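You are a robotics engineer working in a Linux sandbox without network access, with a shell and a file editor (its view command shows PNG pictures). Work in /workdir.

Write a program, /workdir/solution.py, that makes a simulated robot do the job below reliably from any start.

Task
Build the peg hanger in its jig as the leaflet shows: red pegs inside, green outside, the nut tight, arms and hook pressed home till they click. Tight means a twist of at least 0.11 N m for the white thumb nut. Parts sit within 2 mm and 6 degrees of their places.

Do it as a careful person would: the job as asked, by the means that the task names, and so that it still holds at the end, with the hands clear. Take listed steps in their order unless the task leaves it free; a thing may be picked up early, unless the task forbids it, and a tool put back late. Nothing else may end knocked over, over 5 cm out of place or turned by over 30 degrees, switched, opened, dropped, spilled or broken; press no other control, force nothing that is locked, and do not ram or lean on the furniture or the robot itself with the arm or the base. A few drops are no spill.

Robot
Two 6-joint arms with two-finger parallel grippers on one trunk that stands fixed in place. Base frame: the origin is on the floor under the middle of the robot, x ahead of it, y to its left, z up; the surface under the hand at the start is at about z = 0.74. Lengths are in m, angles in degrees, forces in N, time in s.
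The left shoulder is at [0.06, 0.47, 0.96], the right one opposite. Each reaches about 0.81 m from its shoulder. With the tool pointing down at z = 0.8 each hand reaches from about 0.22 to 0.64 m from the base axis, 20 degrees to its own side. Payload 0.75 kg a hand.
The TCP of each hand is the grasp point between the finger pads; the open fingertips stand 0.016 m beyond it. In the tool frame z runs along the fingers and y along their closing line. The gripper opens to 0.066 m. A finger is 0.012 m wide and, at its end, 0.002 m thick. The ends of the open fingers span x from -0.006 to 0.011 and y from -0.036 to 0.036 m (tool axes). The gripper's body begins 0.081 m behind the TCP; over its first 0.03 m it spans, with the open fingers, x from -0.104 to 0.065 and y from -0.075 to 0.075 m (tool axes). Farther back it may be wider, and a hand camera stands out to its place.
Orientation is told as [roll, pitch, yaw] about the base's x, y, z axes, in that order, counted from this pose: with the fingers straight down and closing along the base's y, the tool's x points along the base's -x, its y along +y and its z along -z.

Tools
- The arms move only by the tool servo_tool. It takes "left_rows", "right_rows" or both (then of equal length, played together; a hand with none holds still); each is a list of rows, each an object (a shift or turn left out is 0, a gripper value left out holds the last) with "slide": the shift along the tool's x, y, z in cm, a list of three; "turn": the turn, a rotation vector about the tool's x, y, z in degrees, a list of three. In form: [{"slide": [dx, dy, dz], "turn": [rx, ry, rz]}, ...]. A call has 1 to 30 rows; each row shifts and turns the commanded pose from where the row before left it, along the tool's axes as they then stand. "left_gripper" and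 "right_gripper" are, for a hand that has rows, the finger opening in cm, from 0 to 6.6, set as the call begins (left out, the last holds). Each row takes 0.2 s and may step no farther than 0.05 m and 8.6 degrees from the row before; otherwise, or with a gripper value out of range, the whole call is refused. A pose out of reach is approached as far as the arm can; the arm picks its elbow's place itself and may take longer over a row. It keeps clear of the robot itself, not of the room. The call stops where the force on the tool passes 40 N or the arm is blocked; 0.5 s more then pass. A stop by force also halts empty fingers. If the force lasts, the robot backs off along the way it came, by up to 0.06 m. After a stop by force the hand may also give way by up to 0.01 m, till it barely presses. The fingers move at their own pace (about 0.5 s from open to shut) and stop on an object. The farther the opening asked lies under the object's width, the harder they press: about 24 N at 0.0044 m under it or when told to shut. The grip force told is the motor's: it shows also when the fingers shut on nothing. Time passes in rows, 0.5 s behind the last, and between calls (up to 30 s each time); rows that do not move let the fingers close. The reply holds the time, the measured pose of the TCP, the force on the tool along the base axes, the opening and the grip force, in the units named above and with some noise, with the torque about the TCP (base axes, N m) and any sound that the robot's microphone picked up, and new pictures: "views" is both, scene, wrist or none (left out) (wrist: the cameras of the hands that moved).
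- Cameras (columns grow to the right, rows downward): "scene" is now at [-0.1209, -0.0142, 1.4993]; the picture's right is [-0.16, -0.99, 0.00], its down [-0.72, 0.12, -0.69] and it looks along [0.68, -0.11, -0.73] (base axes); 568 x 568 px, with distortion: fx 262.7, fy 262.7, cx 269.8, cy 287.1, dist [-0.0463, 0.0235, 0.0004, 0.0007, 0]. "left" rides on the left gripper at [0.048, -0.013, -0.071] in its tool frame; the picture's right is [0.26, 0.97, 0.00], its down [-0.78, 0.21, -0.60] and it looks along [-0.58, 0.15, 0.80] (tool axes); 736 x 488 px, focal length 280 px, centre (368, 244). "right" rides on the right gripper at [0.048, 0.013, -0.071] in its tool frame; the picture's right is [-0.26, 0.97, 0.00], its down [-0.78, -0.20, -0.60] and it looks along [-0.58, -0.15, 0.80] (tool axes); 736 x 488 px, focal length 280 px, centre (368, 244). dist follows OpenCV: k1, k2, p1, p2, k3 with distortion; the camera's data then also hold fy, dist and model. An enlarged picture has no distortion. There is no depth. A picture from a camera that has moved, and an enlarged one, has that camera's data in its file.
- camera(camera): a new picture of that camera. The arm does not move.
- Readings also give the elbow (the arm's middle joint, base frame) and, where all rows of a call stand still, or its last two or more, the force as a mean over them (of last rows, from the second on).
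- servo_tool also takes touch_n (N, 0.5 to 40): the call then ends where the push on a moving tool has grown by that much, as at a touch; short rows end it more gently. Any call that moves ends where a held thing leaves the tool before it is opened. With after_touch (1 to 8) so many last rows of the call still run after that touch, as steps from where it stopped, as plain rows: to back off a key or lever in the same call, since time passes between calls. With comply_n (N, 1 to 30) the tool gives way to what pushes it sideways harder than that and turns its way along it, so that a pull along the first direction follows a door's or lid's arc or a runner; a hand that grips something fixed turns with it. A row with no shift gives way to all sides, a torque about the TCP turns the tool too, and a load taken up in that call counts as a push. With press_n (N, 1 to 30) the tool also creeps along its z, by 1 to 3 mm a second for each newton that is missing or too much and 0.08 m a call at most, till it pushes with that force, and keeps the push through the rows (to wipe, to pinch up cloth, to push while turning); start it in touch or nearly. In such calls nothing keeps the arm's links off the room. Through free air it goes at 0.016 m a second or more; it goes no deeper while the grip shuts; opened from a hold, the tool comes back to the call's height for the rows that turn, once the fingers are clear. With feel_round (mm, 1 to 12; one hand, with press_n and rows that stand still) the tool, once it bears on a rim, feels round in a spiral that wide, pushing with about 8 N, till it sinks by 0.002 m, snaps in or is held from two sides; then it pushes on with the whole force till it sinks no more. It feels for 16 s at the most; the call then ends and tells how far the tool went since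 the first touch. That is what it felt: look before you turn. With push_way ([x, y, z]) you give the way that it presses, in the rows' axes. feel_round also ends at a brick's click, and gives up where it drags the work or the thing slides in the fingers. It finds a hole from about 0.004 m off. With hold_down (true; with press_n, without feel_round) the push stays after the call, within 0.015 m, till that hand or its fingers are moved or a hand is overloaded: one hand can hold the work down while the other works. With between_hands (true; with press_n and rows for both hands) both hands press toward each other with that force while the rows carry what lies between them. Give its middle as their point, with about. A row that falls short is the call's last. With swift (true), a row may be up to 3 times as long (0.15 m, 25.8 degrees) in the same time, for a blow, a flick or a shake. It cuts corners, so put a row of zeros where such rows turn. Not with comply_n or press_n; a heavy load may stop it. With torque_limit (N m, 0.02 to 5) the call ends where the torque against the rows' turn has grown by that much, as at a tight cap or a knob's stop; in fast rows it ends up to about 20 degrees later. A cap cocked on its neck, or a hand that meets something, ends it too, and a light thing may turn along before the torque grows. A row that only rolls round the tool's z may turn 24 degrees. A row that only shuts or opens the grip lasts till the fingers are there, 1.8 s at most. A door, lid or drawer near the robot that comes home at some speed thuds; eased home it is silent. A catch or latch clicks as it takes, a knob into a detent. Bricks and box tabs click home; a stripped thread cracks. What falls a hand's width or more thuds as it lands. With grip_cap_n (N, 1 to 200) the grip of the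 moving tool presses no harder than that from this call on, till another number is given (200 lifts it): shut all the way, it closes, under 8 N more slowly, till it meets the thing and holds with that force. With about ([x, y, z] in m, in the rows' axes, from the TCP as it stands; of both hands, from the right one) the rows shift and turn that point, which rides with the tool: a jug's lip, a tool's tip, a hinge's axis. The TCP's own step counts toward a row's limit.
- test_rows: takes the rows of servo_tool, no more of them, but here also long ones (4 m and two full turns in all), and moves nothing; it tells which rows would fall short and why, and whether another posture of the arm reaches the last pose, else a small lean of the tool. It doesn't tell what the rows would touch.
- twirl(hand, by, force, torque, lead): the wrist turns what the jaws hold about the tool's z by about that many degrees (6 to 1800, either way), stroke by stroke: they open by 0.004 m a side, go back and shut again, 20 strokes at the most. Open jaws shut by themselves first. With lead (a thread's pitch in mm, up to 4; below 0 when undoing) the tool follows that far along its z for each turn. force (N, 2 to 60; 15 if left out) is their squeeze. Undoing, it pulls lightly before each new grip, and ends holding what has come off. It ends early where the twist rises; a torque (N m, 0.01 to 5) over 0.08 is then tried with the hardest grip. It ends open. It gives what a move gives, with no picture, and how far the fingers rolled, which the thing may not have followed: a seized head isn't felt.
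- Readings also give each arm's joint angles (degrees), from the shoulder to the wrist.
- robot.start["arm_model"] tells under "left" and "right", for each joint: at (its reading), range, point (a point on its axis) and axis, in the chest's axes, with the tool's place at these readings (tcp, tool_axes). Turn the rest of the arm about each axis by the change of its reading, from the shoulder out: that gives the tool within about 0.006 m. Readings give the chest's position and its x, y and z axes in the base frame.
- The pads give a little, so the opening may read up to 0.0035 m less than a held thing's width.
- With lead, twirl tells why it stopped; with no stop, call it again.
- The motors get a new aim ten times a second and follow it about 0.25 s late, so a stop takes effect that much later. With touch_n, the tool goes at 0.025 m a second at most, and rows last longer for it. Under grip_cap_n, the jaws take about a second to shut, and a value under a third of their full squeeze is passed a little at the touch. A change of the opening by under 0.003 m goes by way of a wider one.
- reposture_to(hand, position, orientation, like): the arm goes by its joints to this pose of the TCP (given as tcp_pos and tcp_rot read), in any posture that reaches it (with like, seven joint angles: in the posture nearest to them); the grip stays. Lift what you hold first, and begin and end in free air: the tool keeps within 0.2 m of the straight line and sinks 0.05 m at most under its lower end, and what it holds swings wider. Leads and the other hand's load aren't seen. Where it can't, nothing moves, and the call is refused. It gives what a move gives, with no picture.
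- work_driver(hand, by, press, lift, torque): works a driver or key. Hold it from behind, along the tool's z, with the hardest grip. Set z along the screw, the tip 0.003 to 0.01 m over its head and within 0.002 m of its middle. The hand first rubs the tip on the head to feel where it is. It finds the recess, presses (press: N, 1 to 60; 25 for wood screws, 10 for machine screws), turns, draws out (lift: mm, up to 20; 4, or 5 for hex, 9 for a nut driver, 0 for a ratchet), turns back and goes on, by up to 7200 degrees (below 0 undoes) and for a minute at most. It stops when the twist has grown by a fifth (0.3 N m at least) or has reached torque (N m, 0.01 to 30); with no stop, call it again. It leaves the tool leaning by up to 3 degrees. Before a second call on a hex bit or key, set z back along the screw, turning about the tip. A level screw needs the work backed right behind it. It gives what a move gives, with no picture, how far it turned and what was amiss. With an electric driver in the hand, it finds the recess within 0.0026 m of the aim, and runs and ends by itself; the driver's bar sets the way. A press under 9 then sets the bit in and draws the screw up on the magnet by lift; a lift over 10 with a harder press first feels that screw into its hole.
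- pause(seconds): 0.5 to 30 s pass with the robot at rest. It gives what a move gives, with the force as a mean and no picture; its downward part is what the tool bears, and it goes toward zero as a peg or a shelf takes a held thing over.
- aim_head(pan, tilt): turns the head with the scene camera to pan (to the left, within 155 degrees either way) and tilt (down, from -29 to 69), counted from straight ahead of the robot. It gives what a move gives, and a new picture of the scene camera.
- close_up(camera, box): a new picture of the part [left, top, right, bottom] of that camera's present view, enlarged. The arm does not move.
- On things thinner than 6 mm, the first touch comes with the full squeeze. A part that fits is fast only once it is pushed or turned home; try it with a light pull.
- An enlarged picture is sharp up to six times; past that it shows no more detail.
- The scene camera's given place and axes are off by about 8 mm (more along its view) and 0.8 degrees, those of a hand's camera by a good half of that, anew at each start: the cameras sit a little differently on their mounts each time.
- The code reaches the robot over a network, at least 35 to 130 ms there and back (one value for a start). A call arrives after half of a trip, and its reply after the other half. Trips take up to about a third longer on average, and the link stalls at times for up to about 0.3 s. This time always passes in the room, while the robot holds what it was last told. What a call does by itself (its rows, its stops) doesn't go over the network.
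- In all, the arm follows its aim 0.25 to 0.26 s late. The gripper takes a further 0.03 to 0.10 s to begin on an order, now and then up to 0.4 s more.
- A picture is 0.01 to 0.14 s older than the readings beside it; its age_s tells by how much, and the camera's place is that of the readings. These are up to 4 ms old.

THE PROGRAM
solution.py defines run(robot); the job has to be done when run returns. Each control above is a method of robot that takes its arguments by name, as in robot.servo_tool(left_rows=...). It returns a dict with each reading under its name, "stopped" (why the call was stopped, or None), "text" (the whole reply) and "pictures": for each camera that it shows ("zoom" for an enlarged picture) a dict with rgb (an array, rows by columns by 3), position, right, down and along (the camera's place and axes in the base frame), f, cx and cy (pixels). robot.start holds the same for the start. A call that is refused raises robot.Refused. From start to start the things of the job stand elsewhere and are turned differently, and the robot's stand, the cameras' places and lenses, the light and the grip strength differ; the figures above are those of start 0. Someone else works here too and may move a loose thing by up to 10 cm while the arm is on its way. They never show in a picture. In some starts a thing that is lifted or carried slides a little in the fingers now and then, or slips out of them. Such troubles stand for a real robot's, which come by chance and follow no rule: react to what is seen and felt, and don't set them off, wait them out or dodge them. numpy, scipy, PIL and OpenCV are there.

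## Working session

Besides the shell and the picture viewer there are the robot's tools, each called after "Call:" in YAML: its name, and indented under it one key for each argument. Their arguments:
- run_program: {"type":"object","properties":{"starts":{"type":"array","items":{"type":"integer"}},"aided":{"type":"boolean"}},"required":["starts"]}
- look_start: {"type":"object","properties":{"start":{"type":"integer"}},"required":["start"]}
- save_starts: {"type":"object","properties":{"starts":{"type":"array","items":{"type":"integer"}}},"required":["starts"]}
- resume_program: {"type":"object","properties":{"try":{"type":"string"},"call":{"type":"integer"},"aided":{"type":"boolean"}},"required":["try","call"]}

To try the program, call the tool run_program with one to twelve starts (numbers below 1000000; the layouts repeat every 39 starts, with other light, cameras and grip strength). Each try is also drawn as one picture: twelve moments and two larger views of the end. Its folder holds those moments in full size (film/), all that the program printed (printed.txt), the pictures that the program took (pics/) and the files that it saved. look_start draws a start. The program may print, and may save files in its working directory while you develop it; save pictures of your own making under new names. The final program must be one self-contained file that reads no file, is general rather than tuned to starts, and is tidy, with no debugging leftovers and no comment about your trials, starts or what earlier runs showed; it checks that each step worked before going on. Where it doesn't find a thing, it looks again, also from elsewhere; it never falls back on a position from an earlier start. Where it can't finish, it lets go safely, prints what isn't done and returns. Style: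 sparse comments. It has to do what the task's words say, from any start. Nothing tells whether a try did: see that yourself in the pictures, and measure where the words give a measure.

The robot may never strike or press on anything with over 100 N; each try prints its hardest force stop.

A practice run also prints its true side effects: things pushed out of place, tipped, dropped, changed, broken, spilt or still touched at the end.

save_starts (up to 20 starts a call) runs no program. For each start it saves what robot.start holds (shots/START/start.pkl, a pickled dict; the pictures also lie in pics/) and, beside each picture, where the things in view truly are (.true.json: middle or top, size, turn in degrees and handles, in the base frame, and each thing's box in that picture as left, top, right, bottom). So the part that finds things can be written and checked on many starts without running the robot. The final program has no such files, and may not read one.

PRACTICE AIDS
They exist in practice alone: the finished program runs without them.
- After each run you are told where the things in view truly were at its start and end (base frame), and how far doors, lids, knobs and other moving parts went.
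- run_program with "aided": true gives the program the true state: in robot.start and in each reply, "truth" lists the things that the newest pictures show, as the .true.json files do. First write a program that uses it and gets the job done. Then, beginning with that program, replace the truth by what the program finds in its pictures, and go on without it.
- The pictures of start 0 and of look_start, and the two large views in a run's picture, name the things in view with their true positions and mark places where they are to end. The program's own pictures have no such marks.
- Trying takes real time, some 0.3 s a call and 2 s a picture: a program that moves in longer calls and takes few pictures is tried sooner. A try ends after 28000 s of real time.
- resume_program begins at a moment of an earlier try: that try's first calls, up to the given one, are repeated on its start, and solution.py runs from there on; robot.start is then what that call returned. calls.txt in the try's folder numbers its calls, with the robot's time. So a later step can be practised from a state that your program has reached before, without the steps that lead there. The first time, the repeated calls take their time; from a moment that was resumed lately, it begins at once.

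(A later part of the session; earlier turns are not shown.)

View /workdir/runs/036_start23/film.png

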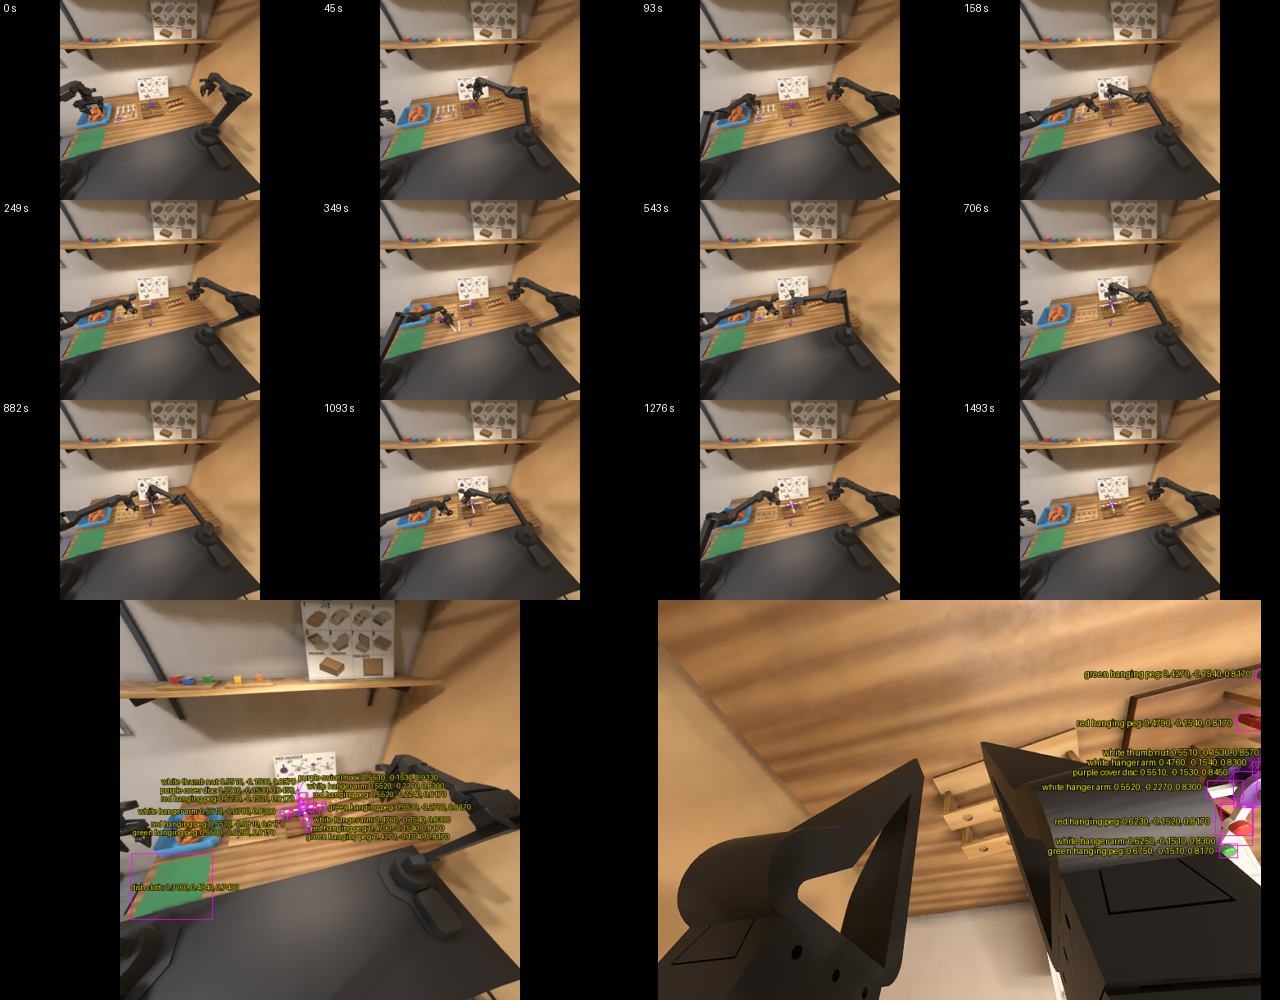

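```bash
cd /workdir && sed -n 1320,1902p solution.py
```

```text
TWIST = 0.22


class Seat:
    """Where a part belongs on its base, how far above that it meets the rim, and after what turn it fits again."""

    def __init__(self, base, place, yaw, entry, period=360):
        self.base, self.local, self.entry = base, flat(np.array(place) * MM, yaw * DEG), entry * MM
        self.period, self.drop = period, self.entry + 0.015

    @property
    def world(self):
        return self.base.world @ self.local

    @property
    def goals(self):
        return self.world @ TURNS[::max(self.period // 15, 1)]

    def height(self, part):
        return carry(inv(self.world) @ part.world, part.kind.tip)[2] - part.kind.tip[2]

    def offset(self, part):
        return norm(carry(inv(self.world) @ part.world, part.kind.tip)[:2])

    def has(self, part):
        T = inv(self.world) @ part.world
        return (norm(T[:2, 3]) < 0.003 and abs(T[2, 3]) < 0.002 + THREAD * (part.kind is NUTS)
                and slant(T[:3, 2]) < 5 * DEG and abs(wrap(heading(T[:3, 0]), self.period * DEG)) < 4 * DEG)

    def tool(self, hand, height):
        """The tool pose that has the held part at that height over its place."""
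        return self.base.world @ raised(self.local, height) @ inv(hand.held.local)


class Job(Bench):
    def __init__(self, robot):
        super().__init__(robot)
        self.board = Body('board', BOARD, WOOD, self.table, flat(Z * 0.009), spread(0, 0))
        self.rack = Body('rack', RACK, WOOD, self.table, flat(Z * 0.075), spread(0, 0))
        self.jig = Body('jig', JIG, WOOD, self.table, flat(Z * 0.091), spread(0, 0))
        self.holders = self.board, self.rack, self.jig
        self.hub = Body('hub', HUB, PURPLE, self.jig, np.eye(4), spread(0.1, 0.1))
        self.arms = [Part('arm', ARMS, WHITE, self.board, (-16, y, 12)) for y in (90, 30, -30, -90)]
        self.disc = Part('cover disc', DISCS, PURPLE, self.board, (-80, 80, 0))
        self.nut = Part('thumb nut', NUTS, WHITE, self.board, (-80, 0, 0))
        self.hook = Part('hook', HOOKS, PURPLE, self.board, (-80, -80, 0), -90)
        self.reds = [Part('red peg', PEGS, RED, self.rack, (-50, y, 0)) for y in (75, 25, -25, -75)]
        self.greens = [Part('green peg', PEGS, GREEN, self.rack, (30, y, 0)) for y in (75, 25, -25, -75)]
        self.parts = [self.disc, *self.arms, self.nut, self.hook, *self.reds, *self.greens]
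        self.todo = [*self.arms, self.disc, self.nut, *self.reds, *self.greens, self.hook]

    def seat_for(self, part, exact=True):
        yaws = (0, 90, -90, 180)
        if part.kind is ARMS:
            yaw = yaws[self.arms.index(part)]
            return Seat(self.hub, rot(Z * yaw * DEG) @ X * 20, yaw, 12)
        if part.kind is PEGS:
            k, x = (self.reds.index(part), 52) if part.colour == RED else (self.greens.index(part), 104)
            return Seat(self.arms[k], (x, 0, 9), -yaws[k], 58, 180 if exact else ROUND)
        return {DISCS: Seat(self.hub, (0, 0, 9), 0, 39, ROUND), NUTS: Seat(self.hub, (0, 0, 20), 0, 28, ROUND),
                HOOKS: Seat(self.hub, (0, 0, 36), -90, 12)}[part.kind]

    # ------------------------------------------------------------ finding

    def forget(self, *bodies):
        self.things = [b for b in self.things if b not in bodies]

    def riders(self, holder):
        unseen = holder not in self.things
        return [b for b in (self.hub, *self.parts) if b.base is holder and (unseen or b in self.things)]

    def confirm(self, hand, holder):
        fits = [seen(fit) for fit in self.look(hand, self.riders(holder), holder=holder) if fit is not None]
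        return bool(fits) and np.mean(fits) > 0.5

    def orient(self, hand, yaw):
        """Tries the jig at all turns within 45 degrees of `yaw`, and keeps the one that fits best."""
        parts, place, options = self.riders(self.jig), self.jig.local[:3, 3], []
        pic = self.snap(hand, np.vstack([b.points for b in parts]), 0.03)
        for turn in np.arange(-42, 43, 12) * DEG:
            self.jig.put(self.table, flat(place, yaw + turn), ROUGH)
            sighting = Sighting(pic, self.eye(hand), self.jig, self.visible(hand), parts)
            options.append((sighting.fit or 0, self.jig.local))
        self.jig.put(self.table, max(options, key=lambda option: option[0])[1], ROUGH)
        track(pic, self.eye(hand), self.jig, self.visible(hand), parts)

    def discover(self, holder):
        """Finds a holder anywhere on the table by the parts that ride on it."""
        parts, last = self.riders(holder), holder.local
        for hand, tiles in self.outlooks():
            self.forget(holder, *parts)
            places = self.locate(holder, parts, hand, tiles)
            self.things += [holder, *parts]
            for place in places:
                holder.put(self.table, flat((*place[:2, 3], last[2, 3]), heading(place[:3, 0])), ROUGH)
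                if holder is self.jig:
                    self.orient(hand, heading(last[:3, 0]))
                if self.confirm(hand, holder):
                    return True
            holder.put(self.table, last, SHOVE)
        return False

    def survey(self):
        for hand in self.hands:
            hand.move(raised(hand.tool.world, max(0, 1.03 - hand.tool.place[2])))
            self.park(hand)
            self.calibrate(hand)
        self.snap(None)
        for holder in self.holders:
            if not self.discover(holder):
                raise Trouble(f'the {holder.name} is not to be seen')
            self.park(*self.hands)
        for holder in self.holders:
            hand = self.nearest(holder.place)
            self.view(hand, holder.place, 0.27)
            if holder is self.jig:
                self.orient(hand, 0)
            self.confirm(hand, holder)
        self.park(*self.hands)

    def review(self):
        """Follows the holders that are no longer where they were."""
        for holder in self.holders:
            self.park(*self.hands)
            if (holder is self.jig or len(self.riders(holder)) > 1) and not self.confirm(None, holder):
                self.discover(holder)
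        self.park(*self.hands)
        if slant(self.hub.local[:3, 2]) > 12 * DEG:
            raise Trouble('the hub is not upright in its jig')

    def approach(self, point, lean=0):
        hand = self.nearest(point)
        self.make_way(hand, point)
        self.view(hand, point, 0.3, lean)
        return hand

    def vouch(self, part):
        """Whether both the head's and a hand's camera bear out where the part is thought to be."""
        first = self.look(None, [part])[0]
        if first is not None and first < 0.45:
            return False
        hand = self.approach(part.middle, 20)
        second = self.look(hand, [part])[0] or 0
        self.park(hand)
        return second > 0.6 and second + (first or 0.6) > 1.3

    def find(self, part):
        for hand in self.hands:
            if norm((hand.tool.place - part.place)[:2]) < 0.3:
                self.park(hand)
        if part in self.things:
            part.origin = part.parent, part.local, part.rise
            if (self.look(None, [part])[0] or 0) > 0.6:
                return
        seat, last = self.seat_for(part), part.place
        self.forget(part)
        self.review()
        self.things.append(part)
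        seated, perched = raised(seat.local, THREAD * (part is self.nut)), raised(seat.local, seat.entry - 0.003)
        for parent, local, part.rise, cov in ((*part.origin, spread(1.5, 2)),
                                              (seat.base, seated, seat.entry + 0.01, spread(1.5, [2, 2, 10])),
                                              (seat.base, perched, seat.entry + 0.01, spread(3, 10))):
            part.put(parent, local, cov)
            if self.vouch(part):
                return
        self.hunt(part, last)

    def hunt(self, part, point):
        part.rise = 0.025
        self.forget(part)
        for eye, tiles in self.outlooks(point):
            for _, pic in tiles:
                fit, T = self.spot(part, pic, eye)
                if fit < 0.6:
                    continue
                middle = carry(T, part.mesh.middle)
                hand = self.approach(middle)
                fit, T = self.spot(part, self.snap(hand, middle[None], part.mesh.radius + 0.04), hand)
                if fit > 0.7 or seen(fit) and norm(carry(T, part.mesh.middle) - middle) < 0.015:
                    part.put(self.table, inv(self.table.world) @ T, spread([4, 4, 1], [3, 3, 8]))
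                    self.things.append(part)
                    self.look(hand, [part])
                    self.park(*self.hands)
                    self.look(None, [part])
                    return
                self.park(hand)
        raise Trouble(f'the {part.name} is not to be seen')

    # ------------------------------------------------------------ carrying

    def seize(self, part, hand, hold, pinch, away):
        """Closes in on the part by sight, from the way that `away` leads, and grips it."""
        wide = min(pinch.width + 14, OPEN)
        for distance in (0.02, 0):
            if not seen(self.look(hand, [part])[0]):
                if self.other(hand).held is not part:
                    self.forget(part)
                raise Mishap(f'the {part.name} is not where it was')
            hand.move(away(part.world @ hold, distance), grip=wide, pace=0.008 + distance, rest=1)
        hand.settle(part.world @ hold, Z * 0.012, across=1.5, up=1.2)
        hand.grip(0, 3, grip_cap_n=200)
        part.base.doubt(SHOVE)
        if abs(hand.width - pinch.width) > 4.5:
            hand.grip(wide)
            raise Mishap(f'the {part.name} is not in the fingers')
        T = inv(hand.tool.world) @ part.world
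        axis = T[:3, 2]
        line = T[:3, :3] @ hold[:3, 1] if pinch.lines else unit(np.cross(axis, np.cross(Y, axis)))
        R = between(line, Y) @ T[:3, :3]
        part.put(hand.tool, pose(carry(T, pinch.centre) * [1, 0, 1] - R @ pinch.centre, R),
                 spread([1, 0.4, 1], [1.5, 3, 1.5]) + rolling(axis, 0 if pinch.lines else 3))
        part.pinch, hand.held = pinch, part

    def pick(self, part, way):
        hand = way.hand
        self.make_way(hand, part.place)
        self.travel(hand, raised(part.world @ way.hold, 0.05), OPEN)
        self.seize(part, hand, way.hold, way.pinch, raised)
        hand.move(raised(hand.tool.world, part.rise), pace=0.012, rest=1)
        self.regard(hand)

    def regard(self, hand):
        """Sees how the held part sits in the fingers."""
        hand.held.doubt(SLIDE)
        return seen(self.look(hand, [hand.held])[0])

    def hand_over(self, part, way):
        giver, taker = way.hand, self.other(way.hand)
        self.park(giver)
        self.travel(taker, backed(way.goal @ way.take, 0.06), OPEN)
        self.travel(giver, backed(way.goal @ inv(part.local), 0.06))
        self.regard(giver)
        giver.move(way.goal @ inv(part.local), pace=0.015, rest=2)
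        self.regard(giver)
        try:
            self.seize(part, taker, way.take, part.kind.pinch, backed)
            giver.held = None
            giver.grip(way.pinch.width + 14, 3)
        finally:
            for hand in sorted(self.hands, key=lambda hand: bool(hand.held)):
                hand.move(backed(hand.tool.world, 0.06), pace=0.012, free=False, rest=1)
        self.park(giver, taker)
        self.regard(taker)

    def lay(self, hand, goal):
        part = hand.held
        self.make_way(hand, goal[:3, 3])
        self.travel(hand, raised(goal, 0.025) @ inv(part.local))
        self.regard(hand)
        tool = goal @ inv(part.local)
        lowest = carry(tool, gripper_points(round(hand.width))[0])[:, 2].min()
        tool = raised(tool, max(0, self.table.place[2] - lowest))
        hand.move(raised(tool, 0.005), pace=0.012, rest=1)
        hand.settle(raised(tool, 0.004), part.local[:3, 3], across=4, up=2)
        hand.push(tool, force=3)
        lying = pose(np.r_[part.place[:2], goal[2, 3]], goal[:3, :3])
        self.release(hand, self.table, inv(self.table.world) @ lying, spread([3, 3, 0.3], [0.4, 0.4, 4]), 0.025)
        self.park(hand)

    def release(self, hand, parent, local, cov, rise):
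        part, hand.held = hand.held, None
        part.put(parent, local, cov)
        part.rise = rise
        hand.grip(part.pinch.width + 10, 3)
        hand.move(raised(hand.tool.world, 0.09 if part.kind is HOOKS else 0.05), pace=0.015)

    def set_down(self, hand):
        """Lays the held part on the table: on one of its rests if it can, else as it hangs."""
        part = hand.held
        hanging = pose(turn=tool_turn(0, 0, 0) @ part.local[:3, :3])
        hanging = raised(hanging, 0.004 - carry(hanging, part.mesh.points)[:, 2].min())
        for rest in (*part.kind.rests, hanging):
            goals = [goal for group in self.free_spots(part, rest) for goal in group]
            goal = self.best_goal(hand, np.reshape(goals, (-1, 4, 4)), 0.025).goal
            if goal is not None:
                return self.lay(hand, goal)
        raise Trouble(f'there is no room to lay the {part.name} down')

    def onward(self, part, seat):
        """A function that gives the cheapest way to the seat from a place where the part might lie."""
        if part.upright:
            return lambda start, careful: self.best_carry(part, start, part.rise, seat.goals, seat.drop, None, careful)
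        passes = self.passes(part, seat.goals, seat.drop)
        return lambda start, careful: self.best_pass(part, start, passes, careful)

    def suits(self, hand, seat, limit):
        """Whether the hand can fit the part as it sits in the fingers; turns the seat the way that it can."""
        way = self.best_goal(hand, seat.goals, seat.drop)
        if way.cost > limit or hand.held.pinch is not hand.held.kind.pinch:
            return False
        seat.local = inv(seat.base.world) @ way.goal
        return True

    def fetch(self, part, seat):
        """Gets the part into a hand that can fit it, by way of the table or the other hand if need be."""
        for attempt in range(6):
            for hand in self.hands:
                if hand.held is part and self.suits(hand, seat, min(45 + 10 * attempt, 75)):
                    return hand
                if hand.held:
                    self.set_down(hand)
            for other in self.todo[1:]:
                if other.parent is self.table:
                    self.find(other)
            self.find(part)
            if part.kind not in (ARMS, HOOKS) and seat.has(part):
                return None
            onward = self.onward(part, seat)
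            way = onward(part.world, True)
            relay = self.best_relay(part, onward) if way.cost > (25 if part.upright else 45) else Carry()
            if relay.cost < way.cost:
                self.pick(part, relay)
                self.lay(relay.hand, relay.goal)
            elif way.hand:
                self.pick(part, way)
                if isinstance(way, Pass):
                    self.hand_over(part, way)
            else:
                raise Mishap(f'there is no way to grip the {part.name}')
        raise Mishap(f'the {part.name} cannot be brought to its place')

    def withdraw(self):
        """After a mishap: lifts the hands clear, and looks at what they hold."""
        for hand in self.hands:
            part = hand.held
            if part and hand.emptied:
                hand.held = None
                part.put(self.table, inv(self.table.world) @ part.world, LYING)
                self.forget(part)
            if hand.tool.place[2] < self.table.place[2] + 0.21:
                hand.move(raised(hand.tool.world, 0.075), pace=0.012, free=False)
        self.review()
        for hand in self.hands:
            if hand.held and not self.regard(hand):
                self.set_down(hand)

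    # ------------------------------------------------------------ fitting

    def observe(self, part, seat, hand):
        """Both hands' cameras on what lies round the seat, and on the part; tells how well each saw the part."""
        mouth = carry(seat.world, part.kind.tip + Z * seat.entry)
        near = [b for b in self.riders(self.jig)
                if b is not part and b.mesh.distance(carry(inv(b.world), [mouth])) < 0.03]
        points = np.vstack([part.points, mouth + 0.03 * np.vstack([np.eye(3), -np.eye(3)])])
        fits = np.array([[fit or 0 for fit in self.look(eye, [*near, part], points)]
                         for eye in (hand, self.other(hand))])
        if not seen(fits[:, :-1].max(initial=0)):
            raise Mishap(f'the place for the {part.name} is not where it was')
        return fits[:, -1]

    def poised(self, hand, seat, height):
        """The tool pose with the held part that far above the rim."""
        if self.best_goal(hand, seat.world[None], seat.drop).cost > 120:
            raise Mishap(f'the {hand.held.name} has slid in the fingers')
        return seat.tool(hand, seat.entry + height)

    def enter(self, hand, seat):
        """Brings the held part's leading end into its seat, while the other hand's camera watches."""
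        part, place, self.sounds = hand.held, seat.world[:3, 3], ''
        self.make_way(hand, place)
        self.travel(hand, seat.tool(hand, seat.entry + 0.018))
        for lean, swing, enough in VIEWS:
            self.view(self.other(hand), place, 0.33, lean, swing)
            part.doubt(SLIDE)
            own, watched = self.observe(part, seat, hand)
            if watched >= enough:
                break
        if not seen(watched) and own < 0.75:
            raise Mishap(f'the {part.name} is not to be seen in the fingers')
        for attempt in range(8):
            hand.move(self.poised(hand, seat, 0.005), pace=0.005, free=not attempt, rest=1)
            part.doubt(spread(0.3, 0.8))
            if not seen(self.observe(part, seat, hand).max()):
                break
            tip = carry(part.local, part.kind.tip)
            hand.settle(self.poised(hand, seat, 0.004), tip, across=1.4 if part.kind is PEGS else 1.0, up=1.8)
            if self.sink(hand, seat, tip):
                return
        raise Mishap(f'the {part.name} does not go in')

    def sink(self, hand, seat, tip):
        part, below = hand.held, seat.tool(hand, seat.entry - 0.005)
        hand.move(below, pace=0.002, free=False, rest=1)
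        for _ in range(5):
            if 'snap' in self.sounds and part.kind in (ARMS, HOOKS):
                return True
            if seat.height(part) < seat.entry - 0.0025:
                part.doubt(spread(0.3, 0.8))
                return (seen(self.observe(part, seat, hand).max())
                        and seat.height(part) < seat.entry - 0.0015 and seat.offset(part) < 0.0035)
            hand.trim(np.r_[1.5 * hand.miss(below, tip)[:2], -0.001, 0, 0, 0], tip)
        return False

    def click(self, hand, seat):
        part = hand.held
        for force in (3, 8, 14, 20):
            hand.push(seat.tool(hand, 0), force=force)
            if 'snap' in self.sounds:
                part.fast = True
                break
        hand.push(seat.tool(hand, seat.height(part)), force=0.5)
        if not part.fast:
            raise Mishap(f'the {part.name} does not click')

    def lower(self, hand, seat, stop):
        part = hand.held
        for height in np.linspace(seat.entry - 0.003, stop, int((seat.entry - stop) / 0.012) + 2)[1:]:
            hand.move(seat.tool(hand, height), pace=0.004, free=False, rest=1)
            if seat.height(part) > height + 0.009:
                raise Mishap(f'the {part.name} sticks')
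        tip = carry(part.local, part.kind.tip)
        for _ in range(2):
            if seat.height(part) > stop + 0.0025:
                hand.trim(0.7 * hand.miss(seat.tool(hand, stop), tip), tip)

    def seated(self, part, seat, hand):
        """Checks a part that was let go. A peg's turn shows best to the other hand, which sees it cornerwise."""
        shown = seen(self.observe(part, seat, hand).max())
        if shown and part.kind is PEGS:
            part.doubt(spread(0.5, 2) + rolling(Z, 8))
            self.look(self.other(hand), [part])
        return shown and seat.has(part)

    def fit(self, part, attempt):
        seat = self.seat_for(part, attempt < 4)
        hand = None if part.fast else self.fetch(part, seat)
        if hand:
            self.enter(hand, seat)
            if part.kind in (ARMS, HOOKS):
                self.click(hand, seat)
            else:
                self.lower(hand, seat, {DISCS: -0.001, NUTS: THREAD - 0.002, PEGS: 0.002}[part.kind])
            cov = spread([0.5, 0.5, 1], [1.5, 1.5, 3] if part.kind is PEGS else 0.6)
            self.release(hand, seat.base, raised(seat.local, THREAD * (part is self.nut)), cov, seat.entry + 0.01)
            self.jig.doubt(SHOVE)
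            if not self.seated(part, seat, hand):
                raise Mishap(f'the {part.name} is not seated')
            self.park(hand)

    # ------------------------------------------------------------ the nut

    def spindle(self, hand, roll):
        """The tool pose with the pads on the nut and the last joint at `roll`, leaning no more than reach demands."""
        pads = np.array([0.003, 0, 0.016])
        pads = inv(pose(pads, between(Z, pads - hand.joints.wrist)))
        place = carry(self.nut.world, Z * 0.004)
        out = unit((place - hand.joints.shoulder) * [1, 1, 0])
        for lean in np.arange(0, 12, 0.25) * DEG:
            axis = pose(place, between(-Z, out * np.tan(lean) - self.hub.world[:3, 2]) @ tool_turn(0, 0, 0))
            q, spare = hand.joints.guess(axis @ pads)
            if spare > 0.017:
                break
        return axis @ flat((0, 0, 0), roll - q[5] + hand.joints.offsets[5]) @ pads

    def take_nut(self, hand, squeeze):
        """Grips the nut. Gives a function that rolls it on from there, pressing a little to keep the hub down."""
        def roll(*turns, **options):
            path = [raised(self.spindle(hand, start + turn), -PITCH * turn / (2 * np.pi)) for turn in turns]
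            reply = hand.send([hand.angles(T) + lead for T in path], pace=0.01, **options)
            return -np.array(reply[hand.name + '_ft_torque']) @ hand.tool.world[:3, 2], bool(reply['stopped'])

        start = -STROKE / 2
        hand.settle(self.spindle(hand, start), Z * 0.014, across=1.5, up=1.5)
        hand.grip(0, 3, grip_cap_n=squeeze)
        lead = hand.aim - hand.angles(self.spindle(hand, start)) + hand.torques(2) / STIFFNESS
        return roll

    def clamp(self, hand, idle):
        """Turns the nut on in small steps; tells whether the twist, less the wrist's own friction, is reached."""
        roll, turn, last = self.take_nut(hand, 200), 0, 0
        while turn < STROKE and norm(hand.miss(self.spindle(hand, turn - STROKE / 2), Z * 0.014)[:2]) < 0.0045:
            turn += (8 if last < 0.06 else 4) * DEG
            twist = roll(turn)[0] - idle
            if twist > TWIST and last > 0.7 * TWIST:
                return True
            last = twist
        return False

    def tighten(self, nut, _):
        hand, seat = self.nearest(nut.place), self.seat_for(nut)
        start, wide, idle, near = -STROKE / 2, NUTS.pinch.width + 14, [], False
        self.make_way(hand, nut.place)
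        self.travel(hand, raised(self.spindle(hand, start), 0.035), wide)
        self.view(self.other(hand), nut.place, 0.33, 30)
        self.observe(nut, seat, hand)
        for _ in range(20):
            back = np.linspace(hand.joints.q[5], start, 5)[1:]
            hand.move(*[self.spindle(hand, angle) for angle in back], pace=0.01, rest=2)
            self.jig.doubt(SHOVE * 0.3)
            nut.doubt(spread([0.1, 0.1, 0.8], 0))
            if not seen(self.observe(nut, seat, hand).max()):
                raise Mishap('the thumb nut is out of sight')
            turn = min((seat.height(nut) - 0.0005) / PITCH * 2 * np.pi, STROKE)
            if turn > 40 * DEG and not (near and seat.height(nut) < 0.003):
                roll = self.take_nut(hand, 12)
                twist, near = roll(*np.linspace(0, turn, 5), torque_limit=0.1)
                idle += [] if near else [twist]
                nut.correct(np.r_[-Z * PITCH * (hand.joints.q[5] - start) / (2 * np.pi), 0, 0, 0])
            else:
                nut.fast = self.disc.fast = self.clamp(hand, np.median(idle or 0.1))
                near = False
            hand.grip(wide, 2)
            if nut.fast:
                hand.move(raised(hand.tool.world, 0.05), pace=0.015)
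                return self.park(hand)
        raise Mishap('the thumb nut does not get tight')

    # ------------------------------------------------------------ the leaflet's steps

    def set_aside(self, part, _):
        """Takes a part off the board, where it stands in the gripper's way."""
        for hand in self.hands:
            if hand.held:
                self.set_down(hand)
        self.find(part)
        if self.room_for(part.points, [(BOARD, self.board.world)]).min() < 0.02:
            way = self.best_relay(part, self.onward(part, self.seat_for(part)), -0.15)
            if way.hand:
                self.pick(part, way)
                self.lay(way.hand, way.goal)

    def persist(self, step, part):
        for attempt in range(10):
            try:
                if attempt:
                    self.withdraw()
                return step(part, attempt)
            except Mishap as mishap:
                print(f'Trying again: {mishap}.')
        raise Trouble(f'the {part.name} fails again and again')

    def inspect(self):
        """The parts which no camera shows in their places."""
        amiss = list(self.parts)
        for hand in (None, *self.hands):
            self.park(*self.hands)
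            if hand and amiss:
                self.view(hand, self.hub.place, 0.38, 25)
            if amiss:
                self.confirm(hand, self.jig)
                amiss = [part for part, fit in zip(amiss, self.look(hand, amiss))
                         if not (seen(fit) and self.seat_for(part, False).has(part))]
        self.park(*self.hands)
        return amiss

    def prepare(self):
        self.survey()
        self.persist(self.set_aside, self.hook)

    def build(self):
        for _ in range(2):
            while self.todo:
                part = self.todo[0]
                self.persist(self.fit, part)
                if part is self.nut and not part.fast:
                    self.persist(self.tighten, part)
                self.todo.remove(part)
            self.todo = self.inspect()
            if not self.todo:
                return
        raise Trouble('not every part is to be seen in its place')

    def let_go(self):
        for hand in self.hands:
            with suppress(Exception):
                if hand.held and not hand.emptied:
                    hand.move(raised(hand.tool.world, 0.05), pace=0.012, free=False)
                    self.set_down(hand)
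            with suppress(Mishap):
                hand.held = None
                hand.grip(hand.width + 12)
                self.park(hand)


def run(robot):
    job = Job(robot)
    try:
        job.prepare()
        job.build()
        print('The peg hanger is built.')
    except Exception as trouble:
        job.let_go()
        print(f'Stopped: {trouble}. Not done: {", ".join(part.name for part in job.todo)}.')
```

```bash
cd /workdir && head -5 runs/036_start23/calls.txt && wc -l runs/036_start23/calls.txt && ls runs/036_start23/pics | grep png | awk -F_ '{printf "%s ", $0} END {print ""}' | cut -c1-2500 && grep -n "grip_cap_n" runs/036_start23/calls.txt | cut -c1-200 | head -12
```

```text
1 1.1 s servo_tool
2 5.3 s servo_tool
3 6.5 s servo_tool
4 6.5 s camera
5 6.7 s close_up
894 runs/036_start23/calls.txt
000_left.png 000_right.png 000_scene.png 005_left.png 006_zoom.png 008_zoom.png 010_zoom.png 017_right.png 018_zoom.png 020_zoom.png 022_zoom.png 024_scene.png 025_zoom.png 026_zoom.png 027_zoom.png 028_zoom.png 029_zoom.png 030_zoom.png 031_zoom.png 032_zoom.png 033_zoom.png 034_zoom.png 035_zoom.png 036_zoom.png 037_zoom.png 038_zoom.png 039_zoom.png 040_zoom.png 043_zoom.png 046_zoom.png 048_zoom.png 049_zoom.png 054_zoom.png 057_zoom.png 059_zoom.png 068_zoom.png 071_zoom.png 080_zoom.png 081_zoom.png 084_zoom.png 086_zoom.png 091_zoom.png 093_zoom.png 101_zoom.png 102_zoom.png 106_zoom.png 108_zoom.png 113_zoom.png 117_zoom.png 118_zoom.png 120_zoom.png 121_zoom.png 128_zoom.png 129_zoom.png 134_zoom.png 135_zoom.png 140_zoom.png 141_zoom.png 143_zoom.png 146_zoom.png 150_zoom.png 152_zoom.png 160_zoom.png 161_zoom.png 164_zoom.png 166_zoom.png 175_zoom.png 179_zoom.png 180_zoom.png 182_zoom.png 183_zoom.png 188_zoom.png 189_zoom.png 194_zoom.png 195_zoom.png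 199_zoom.png 200_zoom.png 202_zoom.png 205_zoom.png 209_zoom.png 211_zoom.png 219_zoom.png 220_zoom.png 221_zoom.png 222_zoom.png 223_zoom.png 224_zoom.png 225_zoom.png 226_zoom.png 227_zoom.png 230_zoom.png 231_zoom.png 233_zoom.png 236_zoom.png 238_zoom.png 244_zoom.png 246_zoom.png 254_zoom.png 255_zoom.png 257_zoom.png 259_zoom.png 264_zoom.png 270_zoom.png 272_zoom.png 273_zoom.png 275_zoom.png 287_zoom.png 291_zoom.png 292_zoom.png 294_zoom.png 295_zoom.png 297_zoom.png 298_zoom.png 301_zoom.png 302_zoom.png 308_zoom.png 309_zoom.png 313_zoom.png 314_zoom.png 315_zoom.png 316_zoom.png 317_zoom.png 318_zoom.png 319_zoom.png 320_zoom.png 321_zoom.png 324_zoom.png 325_zoom.png 327_zoom.png 329_zoom.png 331_zoom.png 335_zoom.png 340_zoom.png 342_zoom.png 343_zoom.png 345_zoom.png 354_zoom.png 357_zoom.png 358_zoom.png 360_zoom.png 361_zoom.png 363_zoom.png 364_zoom.png 370_zoom.png 371_zoom.png 374_zoom.png 375_zoom.png 378_zoom.png 380_zoom.png 386_zoom.png 389_zoom.png 396_zoom.png 397_zoom.png 400_zoom.png 402_zoom.png 407_zoom.png 411_zoom.png 412_zoom.png 414_zoom.png 415_zoom.png 419_zoom.png 420_zoom.png 428_zoom.png 429_zoom.png 432_zoom.png 433_zoom.png 435_zoom.png 437_zoom.png 443_zoom.png 445_zoom.png 451_zoom.png 452_zoom.png 455_zoom.png 457_zoom.png 463_zoom.png 467_zoom.png 468_zoom.png 470_zoom.png 471_zoom.png 479_zoom.png 480_zoom.png 485_zoom.png 486_zoom.png 492_zoom.png 493_zoom.png 495_zoom.png 496_zoom.png 505_zoom.png 506_zoom.png 515_zoom.png 516_zoom.png 523_zoom.png 
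```

Call:
run_program:
  starts: [32,33,34,35,36,37,38]

```text
start 32: the program ran to its end; ended at 1426 s after 857 calls; force stops 0; side effects: none; picture: runs/037_start32/film.png
truly, at the start (base frame, m): white hanger arm middle [0.621, 0.255, 0.759], turned -5.0 degrees; red hanging peg middle [0.513, -0.378, 0.792], turned -87.0 degrees; green hanging peg middle [0.593, -0.374, 0.792], turned -87.0 degrees; white hanger arm middle [0.615, 0.195, 0.759], turned -5.0 degrees; red hanging peg middle [0.515, -0.428, 0.792], turned -87.0 degrees; green hanging peg middle [0.595, -0.424, 0.792], turned -87.0 degrees; white hanger arm middle [0.61, 0.135, 0.759], turned -5.0 degrees; red hanging peg middle [0.517, -0.478, 0.792], turned -87.0 degrees; green hanging peg middle [0.597, -0.474, 0.792], turned -87.0 degrees; white hanger arm middle [0.604, 0.075, 0.759], turned -5.0 degrees; red hanging peg middle [0.52, -0.528, 0.792], turned -87.0 degrees; green hanging peg middle [0.6, -0.524, 0.792], turned -87.0 degrees; purple cover disc middle [0.502, 0.255, 0.754], turned 85.0 degrees; white thumb nut middle [0.494, 0.176, 0.755], turned 85.0 degrees; purple swivel hook middle [0.487, 0.096, 0.795], turned -95.0 degrees; peg board middle [0.566, -0.451, 0.777], turned -87.0 degrees
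truly, at the end (base frame, m): white hanger arm middle [0.631, -0.151, 0.83], turned -2.0 degrees; red hanging peg middle [0.628, -0.151, 0.817], turned -91.0 degrees; green hanging peg middle [0.681, -0.153, 0.817], turned -92.0 degrees; white hanger arm middle [0.559, -0.074, 0.83], turned 88.0 degrees; red hanging peg middle [0.56, -0.077, 0.817], turned 88.0 degrees; green hanging peg middle [0.562, -0.025, 0.817], turned -92.0 degrees; white hanger arm middle [0.555, -0.223, 0.83], turned -91.0 degrees; red hanging peg middle [0.556, -0.221, 0.817], turned 89.0 degrees; green hanging peg middle [0.553, -0.273, 0.817], turned -90.0 degrees; white hanger arm middle [0.482, -0.147, 0.83], turned 179.0 degrees; red hanging peg middle [0.486, -0.147, 0.817], turned 90.0 degrees; green hanging peg middle [0.432, -0.146, 0.817], turned -91.0 degrees; purple cover disc middle [0.557, -0.149, 0.845], turned 107.0 degrees; white thumb nut middle [0.557, -0.149, 0.857], turned 98.0 degrees; purple swivel hook middle [0.557, -0.149, 0.913], turned -92.0 degrees; dish cloth middle [0.316, 0.494, 0.74], its own corners [[0.189, 0.624, 0.741], [0.184, 0.375, 0.741], [0.437, 0.368, 0.741], [0.441, 0.617, 0.741]], 100% lying open
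The peg hanger is built.

start 33: the program ran to its end; ended at 1391 s after 855 calls; force stops 0; side effects: none; picture: runs/037_start33/film.png
truly, at the start (base frame, m): white hanger arm middle [0.614, 0.245, 0.759], turned 0.0 degrees; red hanging peg middle [0.525, -0.38, 0.792], turned -90.0 degrees; green hanging peg middle [0.605, -0.38, 0.792], turned -90.0 degrees; white hanger arm middle [0.614, 0.185, 0.759], turned 0.0 degrees; red hanging peg middle [0.525, -0.43, 0.792], turned -90.0 degrees; green hanging peg middle [0.605, -0.43, 0.792], turned -90.0 degrees; white hanger arm middle [0.614, 0.125, 0.759], turned 0.0 degrees; red hanging peg middle [0.525, -0.48, 0.792], turned -90.0 degrees; green hanging peg middle [0.605, -0.48, 0.792], turned -90.0 degrees; white hanger arm middle [0.614, 0.065, 0.759], turned 0.0 degrees; red hanging peg middle [0.525, -0.53, 0.792], turned -90.0 degrees; green hanging peg middle [0.605, -0.53, 0.792], turned -90.0 degrees; purple cover disc middle [0.495, 0.235, 0.754], turned 90.0 degrees; white thumb nut middle [0.495, 0.155, 0.755], turned 90.0 degrees; purple swivel hook middle [0.495, 0.075, 0.795], turned -90.0 degrees; arm board middle [0.575, 0.155, 0.75], turned -90.0 degrees
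truly, at the end (base frame, m): white hanger arm middle [0.629, -0.148, 0.83], turned 2.0 degrees; red hanging peg middle [0.626, -0.149, 0.817], turned -90.0 degrees; green hanging peg middle [0.679, -0.147, 0.817], turned -88.0 degrees; white hanger arm middle [0.553, -0.076, 0.83], turned 91.0 degrees; red hanging peg middle [0.553, -0.078, 0.817], turned -90.0 degrees; green hanging peg middle [0.552, -0.027, 0.817], turned -89.0 degrees; white hanger arm middle [0.557, -0.225, 0.83], turned -88.0 degrees; red hanging peg middle [0.557, -0.222, 0.817], turned -90.0 degrees; green hanging peg middle [0.558, -0.274, 0.817], turned 91.0 degrees; white hanger arm middle [0.48, -0.153, 0.83], turned -178.0 degrees; red hanging peg middle [0.482, -0.153, 0.817], turned 93.0 degrees; green hanging peg middle [0.431, -0.154, 0.817], turned -88.0 degrees; purple cover disc middle [0.555, -0.151, 0.845], turned -30.0 degrees; white thumb nut middle [0.555, -0.15, 0.857], turned -44.0 degrees; purple swivel hook middle [0.555, -0.151, 0.913], turned -89.0 degrees; dish cloth middle [0.316, 0.494, 0.74], its own corners [[0.189, 0.624, 0.741], [0.184, 0.375, 0.741], [0.437, 0.368, 0.741], [0.441, 0.617, 0.741]], 100% lying open
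The peg hanger is built.

start 34: the program ran to its end; ended at 1375 s after 816 calls; force stops 0; side effects: none; picture: runs/037_start34/film.png
truly, at the start (base frame, m): white hanger arm middle [0.613, 0.238, 0.759], turned 3.0 degrees; red hanging peg middle [0.513, -0.373, 0.792], turned -89.0 degrees; green hanging peg middle [0.593, -0.372, 0.792], turned -89.0 degrees; white hanger arm middle [0.615, 0.179, 0.759], turned 3.0 degrees; red hanging peg middle [0.514, -0.423, 0.792], turned -89.0 degrees; green hanging peg middle [0.594, -0.422, 0.792], turned -89.0 degrees; white hanger arm middle [0.618, 0.119, 0.759], turned 3.0 degrees; red hanging peg middle [0.514, -0.473, 0.792], turned -89.0 degrees; green hanging peg middle [0.594, -0.472, 0.792], turned -89.0 degrees; white hanger arm middle [0.621, 0.059, 0.759], turned 3.0 degrees; red hanging peg middle [0.515, -0.523, 0.792], turned -89.0 degrees; green hanging peg middle [0.595, -0.522, 0.792], turned -89.0 degrees; purple cover disc middle [0.495, 0.223, 0.754], turned 93.0 degrees; white thumb nut middle [0.498, 0.143, 0.755], turned 93.0 degrees; purple swivel hook middle [0.502, 0.063, 0.795], turned -87.0 degrees; purple hanger hub middle [0.555, -0.15, 0.84], turned -90.0 degrees
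truly, at the end (base frame, m): white hanger arm middle [0.628, -0.152, 0.83], turned -1.0 degrees; red hanging peg middle [0.625, -0.152, 0.817], turned -92.0 degrees; green hanging peg middle [0.677, -0.153, 0.817], turned -91.0 degrees; white hanger arm middle [0.555, -0.077, 0.83], turned 89.0 degrees; red hanging peg middle [0.555, -0.079, 0.817], turned -91.0 degrees; green hanging peg middle [0.556, -0.027, 0.817], turned -92.0 degrees; white hanger arm middle [0.553, -0.226, 0.83], turned -91.0 degrees; red hanging peg middle [0.553, -0.223, 0.817], turned -91.0 degrees; green hanging peg middle [0.552, -0.274, 0.817], turned -91.0 degrees; white hanger arm middle [0.479, -0.15, 0.83], turned 179.0 degrees; red hanging peg middle [0.482, -0.15, 0.817], turned -91.0 degrees; green hanging peg middle [0.429, -0.149, 0.817], turned 90.0 degrees; purple cover disc middle [0.554, -0.152, 0.845], turned -32.0 degrees; white thumb nut middle [0.554, -0.151, 0.857], turned 91.0 degrees; purple swivel hook middle [0.554, -0.151, 0.913], turned -91.0 degrees; dish cloth middle [0.316, 0.494, 0.74], its own corners [[0.189, 0.624, 0.741], [0.184, 0.375, 0.741], [0.437, 0.368, 0.741], [0.441, 0.617, 0.741]], 100% lying open
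The peg hanger is built.

start 35: the program ran to its end; ended at 1351 s after 808 calls; force stops 0; side effects: none; picture: runs/037_start35/film.png
truly, at the start (base frame, m): white hanger arm middle [0.617, 0.27, 0.759], turned -3.0 degrees; red hanging peg middle [0.52, -0.369, 0.792], turned -94.0 degrees; green hanging peg middle [0.6, -0.375, 0.792], turned -94.0 degrees; white hanger arm middle [0.614, 0.21, 0.759], turned -3.0 degrees; red hanging peg middle [0.517, -0.419, 0.792], turned -94.0 degrees; green hanging peg middle [0.596, -0.425, 0.792], turned -94.0 degrees; white hanger arm middle [0.611, 0.151, 0.759], turned -3.0 degrees; red hanging peg middle [0.513, -0.469, 0.792], turned -94.0 degrees; green hanging peg middle [0.593, -0.475, 0.792], turned -94.0 degrees; white hanger arm middle [0.608, 0.091, 0.759], turned -3.0 degrees; red hanging peg middle [0.509, -0.519, 0.792], turned -94.0 degrees; green hanging peg middle [0.589, -0.525, 0.792], turned -94.0 degrees; purple cover disc middle [0.498, 0.266, 0.754], turned 87.0 degrees; white thumb nut middle [0.494, 0.187, 0.755], turned 87.0 degrees; purple swivel hook middle [0.49, 0.106, 0.795], turned -93.0 degrees; arm board middle [0.574, 0.182, 0.75], turned -93.0 degrees
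truly, at the end (base frame, m): white hanger arm middle [0.628, -0.153, 0.83], turned -1.0 degrees; red hanging peg middle [0.625, -0.153, 0.817], turned -92.0 degrees; green hanging peg middle [0.677, -0.154, 0.817], turned -91.0 degrees; white hanger arm middle [0.557, -0.076, 0.83], turned 88.0 degrees; red hanging peg middle [0.556, -0.079, 0.817], turned 88.0 degrees; green hanging peg middle [0.558, -0.027, 0.817], turned -91.0 degrees; white hanger arm middle [0.551, -0.225, 0.83], turned -92.0 degrees; red hanging peg middle [0.552, -0.223, 0.817], turned -91.0 degrees; green hanging peg middle [0.549, -0.275, 0.817], turned -92.0 degrees; white hanger arm middle [0.479, -0.148, 0.83], turned 178.0 degrees; red hanging peg middle [0.482, -0.148, 0.817], turned -91.0 degrees; green hanging peg middle [0.429, -0.147, 0.817], turned -91.0 degrees; purple cover disc middle [0.553, -0.151, 0.845], turned -54.0 degrees; white thumb nut middle [0.554, -0.151, 0.857], turned 86.0 degrees; purple swivel hook middle [0.554, -0.151, 0.913], turned -92.0 degrees; dish cloth middle [0.316, 0.494, 0.74], its own corners [[0.189, 0.624, 0.741], [0.184, 0.375, 0.741], [0.437, 0.368, 0.741], [0.441, 0.617, 0.741]], 100% lying open
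The peg hanger is built.

start 36: the program ran to its end; ended at 1413 s after 870 calls; force stops 0; side effects: none; picture: runs/037_start36/film.png
truly, at the start (base frame, m): white hanger arm middle [0.614, 0.245, 0.759], turned 0.0 degrees; red hanging peg middle [0.509, -0.39, 0.792], turned -79.0 degrees; green hanging peg middle [0.587, -0.374, 0.792], turned -79.0 degrees; white hanger arm middle [0.614, 0.185, 0.759], turned 0.0 degrees; red hanging peg middle [0.518, -0.439, 0.792], turned -79.0 degrees; green hanging peg middle [0.597, -0.424, 0.792], turned -79.0 degrees; white hanger arm middle [0.614, 0.125, 0.759], turned 0.0 degrees; red hanging peg middle [0.528, -0.488, 0.792], turned -79.0 degrees; green hanging peg middle [0.606, -0.473, 0.792], turned -79.0 degrees; white hanger arm middle [0.614, 0.065, 0.759], turned 0.0 degrees; red hanging peg middle [0.537, -0.537, 0.792], turned -79.0 degrees; green hanging peg middle [0.616, -0.522, 0.792], turned -79.0 degrees; purple cover disc middle [0.495, 0.235, 0.754], turned 90.0 degrees; white thumb nut middle [0.495, 0.155, 0.755], turned 90.0 degrees; purple swivel hook middle [0.495, 0.075, 0.795], turned -90.0 degrees; purple hanger hub middle [0.555, -0.15, 0.84], turned -90.0 degrees
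truly, at the end (base frame, m): white hanger arm middle [0.63, -0.151, 0.83], turned -1.0 degrees; red hanging peg middle [0.628, -0.151, 0.817], turned 89.0 degrees; green hanging peg middle [0.679, -0.152, 0.817], turned -91.0 degrees; white hanger arm middle [0.557, -0.076, 0.83], turned 89.0 degrees; red hanging peg middle [0.557, -0.079, 0.817], turned 90.0 degrees; green hanging peg middle [0.559, -0.027, 0.817], turned -90.0 degrees; white hanger arm middle [0.553, -0.225, 0.83], turned -92.0 degrees; red hanging peg middle [0.553, -0.222, 0.817], turned 89.0 degrees; green hanging peg middle [0.552, -0.274, 0.817], turned -92.0 degrees; white hanger arm middle [0.481, -0.149, 0.83], turned 179.0 degrees; red hanging peg middle [0.484, -0.149, 0.817], turned -92.0 degrees; green hanging peg middle [0.432, -0.148, 0.817], turned -91.0 degrees; purple cover disc middle [0.556, -0.151, 0.845], turned -164.0 degrees; white thumb nut middle [0.556, -0.15, 0.857], turned -165.0 degrees; purple swivel hook middle [0.556, -0.151, 0.913], turned -92.0 degrees; dish cloth middle [0.316, 0.494, 0.74], its own corners [[0.189, 0.624, 0.741], [0.184, 0.375, 0.741], [0.437, 0.368, 0.741], [0.441, 0.617, 0.741]], 100% lying open
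The peg hanger is built.

start 37: the program ran to its end; ended at 1383 s after 820 calls; force stops 0; side effects: none; picture: runs/037_start37/film.png
truly, at the start (base frame, m): white hanger arm middle [0.615, 0.259, 0.759], turned 1.0 degrees; red hanging peg middle [0.524, -0.38, 0.792], turned -95.0 degrees; green hanging peg middle [0.604, -0.387, 0.792], turned -95.0 degrees; white hanger arm middle [0.616, 0.199, 0.759], turned 1.0 degrees; red hanging peg middle [0.52, -0.43, 0.792], turned -95.0 degrees; green hanging peg middle [0.599, -0.437, 0.792], turned -95.0 degrees; white hanger arm middle [0.618, 0.139, 0.759], turned 1.0 degrees; red hanging peg middle [0.515, -0.48, 0.792], turned -95.0 degrees; green hanging peg middle [0.595, -0.487, 0.792], turned -95.0 degrees; white hanger arm middle [0.62, 0.079, 0.759], turned 1.0 degrees; red hanging peg middle [0.511, -0.53, 0.792], turned -95.0 degrees; green hanging peg middle [0.59, -0.537, 0.792], turned -95.0 degrees; purple cover disc middle [0.497, 0.246, 0.754], turned 91.0 degrees; white thumb nut middle [0.499, 0.166, 0.755], turned 91.0 degrees; purple swivel hook middle [0.501, 0.086, 0.795], turned -89.0 degrees; peg board middle [0.567, -0.459, 0.777], turned -95.0 degrees
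truly, at the end (base frame, m): white hanger arm middle [0.627, -0.154, 0.83], turned -2.0 degrees; red hanging peg middle [0.624, -0.154, 0.817], turned -91.0 degrees; green hanging peg middle [0.676, -0.156, 0.817], turned -92.0 degrees; white hanger arm middle [0.556, -0.077, 0.83], turned 88.0 degrees; red hanging peg middle [0.556, -0.08, 0.817], turned -93.0 degrees; green hanging peg middle [0.557, -0.028, 0.817], turned -93.0 degrees; white hanger arm middle [0.551, -0.226, 0.83], turned -92.0 degrees; red hanging peg middle [0.551, -0.224, 0.817], turned 89.0 degrees; green hanging peg middle [0.549, -0.275, 0.817], turned 88.0 degrees; white hanger arm middle [0.478, -0.149, 0.83], turned 178.0 degrees; red hanging peg middle [0.481, -0.149, 0.817], turned -92.0 degrees; green hanging peg middle [0.429, -0.148, 0.817], turned 89.0 degrees; purple cover disc middle [0.553, -0.152, 0.845], turned -23.0 degrees; white thumb nut middle [0.553, -0.151, 0.857], turned -91.0 degrees; purple swivel hook middle [0.553, -0.152, 0.913], turned -92.0 degrees; dish cloth middle [0.316, 0.494, 0.74], its own corners [[0.188, 0.624, 0.741], [0.184, 0.375, 0.741], [0.437, 0.368, 0.741], [0.441, 0.618, 0.741]], 100% lying open
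The peg hanger is built.

start 38: the program ran to its end; ended at 1463 s after 884 calls; force stops 0; side effects: none; picture: runs/037_start38/film.png
truly, at the start (base frame, m): white hanger arm middle [0.621, 0.251, 0.759], turned -4.0 degrees; red hanging peg middle [0.528, -0.376, 0.792], turned -94.0 degrees; green hanging peg middle [0.608, -0.382, 0.792], turned -94.0 degrees; white hanger arm middle [0.617, 0.191, 0.759], turned -4.0 degrees; red hanging peg middle [0.525, -0.426, 0.792], turned -94.0 degrees; green hanging peg middle [0.605, -0.432, 0.792], turned -94.0 degrees; white hanger arm middle [0.613, 0.131, 0.759], turned -4.0 degrees; red hanging peg middle [0.521, -0.476, 0.792], turned -94.0 degrees; green hanging peg middle [0.601, -0.481, 0.792], turned -94.0 degrees; white hanger arm middle [0.609, 0.071, 0.759], turned -4.0 degrees; red hanging peg middle [0.518, -0.526, 0.792], turned -94.0 degrees; green hanging peg middle [0.598, -0.531, 0.792], turned -94.0 degrees; purple cover disc middle [0.502, 0.248, 0.754], turned 86.0 degrees; white thumb nut middle [0.497, 0.168, 0.755], turned 86.0 degrees; purple swivel hook middle [0.492, 0.088, 0.795], turned -94.0 degrees; purple hanger hub middle [0.555, -0.15, 0.84], turned -90.0 degrees
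truly, at the end (base frame, m): white hanger arm middle [0.629, -0.148, 0.83], turned 1.0 degrees; red hanging peg middle [0.626, -0.149, 0.817], turned -88.0 degrees; green hanging peg middle [0.679, -0.147, 0.817], turned -88.0 degrees; white hanger arm middle [0.553, -0.076, 0.83], turned 91.0 degrees; red hanging peg middle [0.553, -0.078, 0.817], turned 91.0 degrees; green hanging peg middle [0.552, -0.027, 0.817], turned -88.0 degrees; white hanger arm middle [0.557, -0.225, 0.83], turned -88.0 degrees; red hanging peg middle [0.557, -0.222, 0.817], turned 92.0 degrees; green hanging peg middle [0.558, -0.274, 0.817], turned 92.0 degrees; white hanger arm middle [0.48, -0.152, 0.83], turned -179.0 degrees; red hanging peg middle [0.482, -0.152, 0.817], turned -89.0 degrees; green hanging peg middle [0.43, -0.153, 0.817], turned -89.0 degrees; purple cover disc middle [0.555, -0.151, 0.845], turned 160.0 degrees; white thumb nut middle [0.555, -0.15, 0.857], turned 108.0 degrees; purple swivel hook middle [0.555, -0.151, 0.913], turned -89.0 degrees; dish cloth middle [0.316, 0.494, 0.74], its own corners [[0.189, 0.624, 0.741], [0.184, 0.375, 0.741], [0.437, 0.368, 0.741], [0.441, 0.617, 0.741]], 100% lying open
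Trying again: the thumb nut is not where it was.
Trying again: the left arm did not follow.
The peg hanger is built.
```

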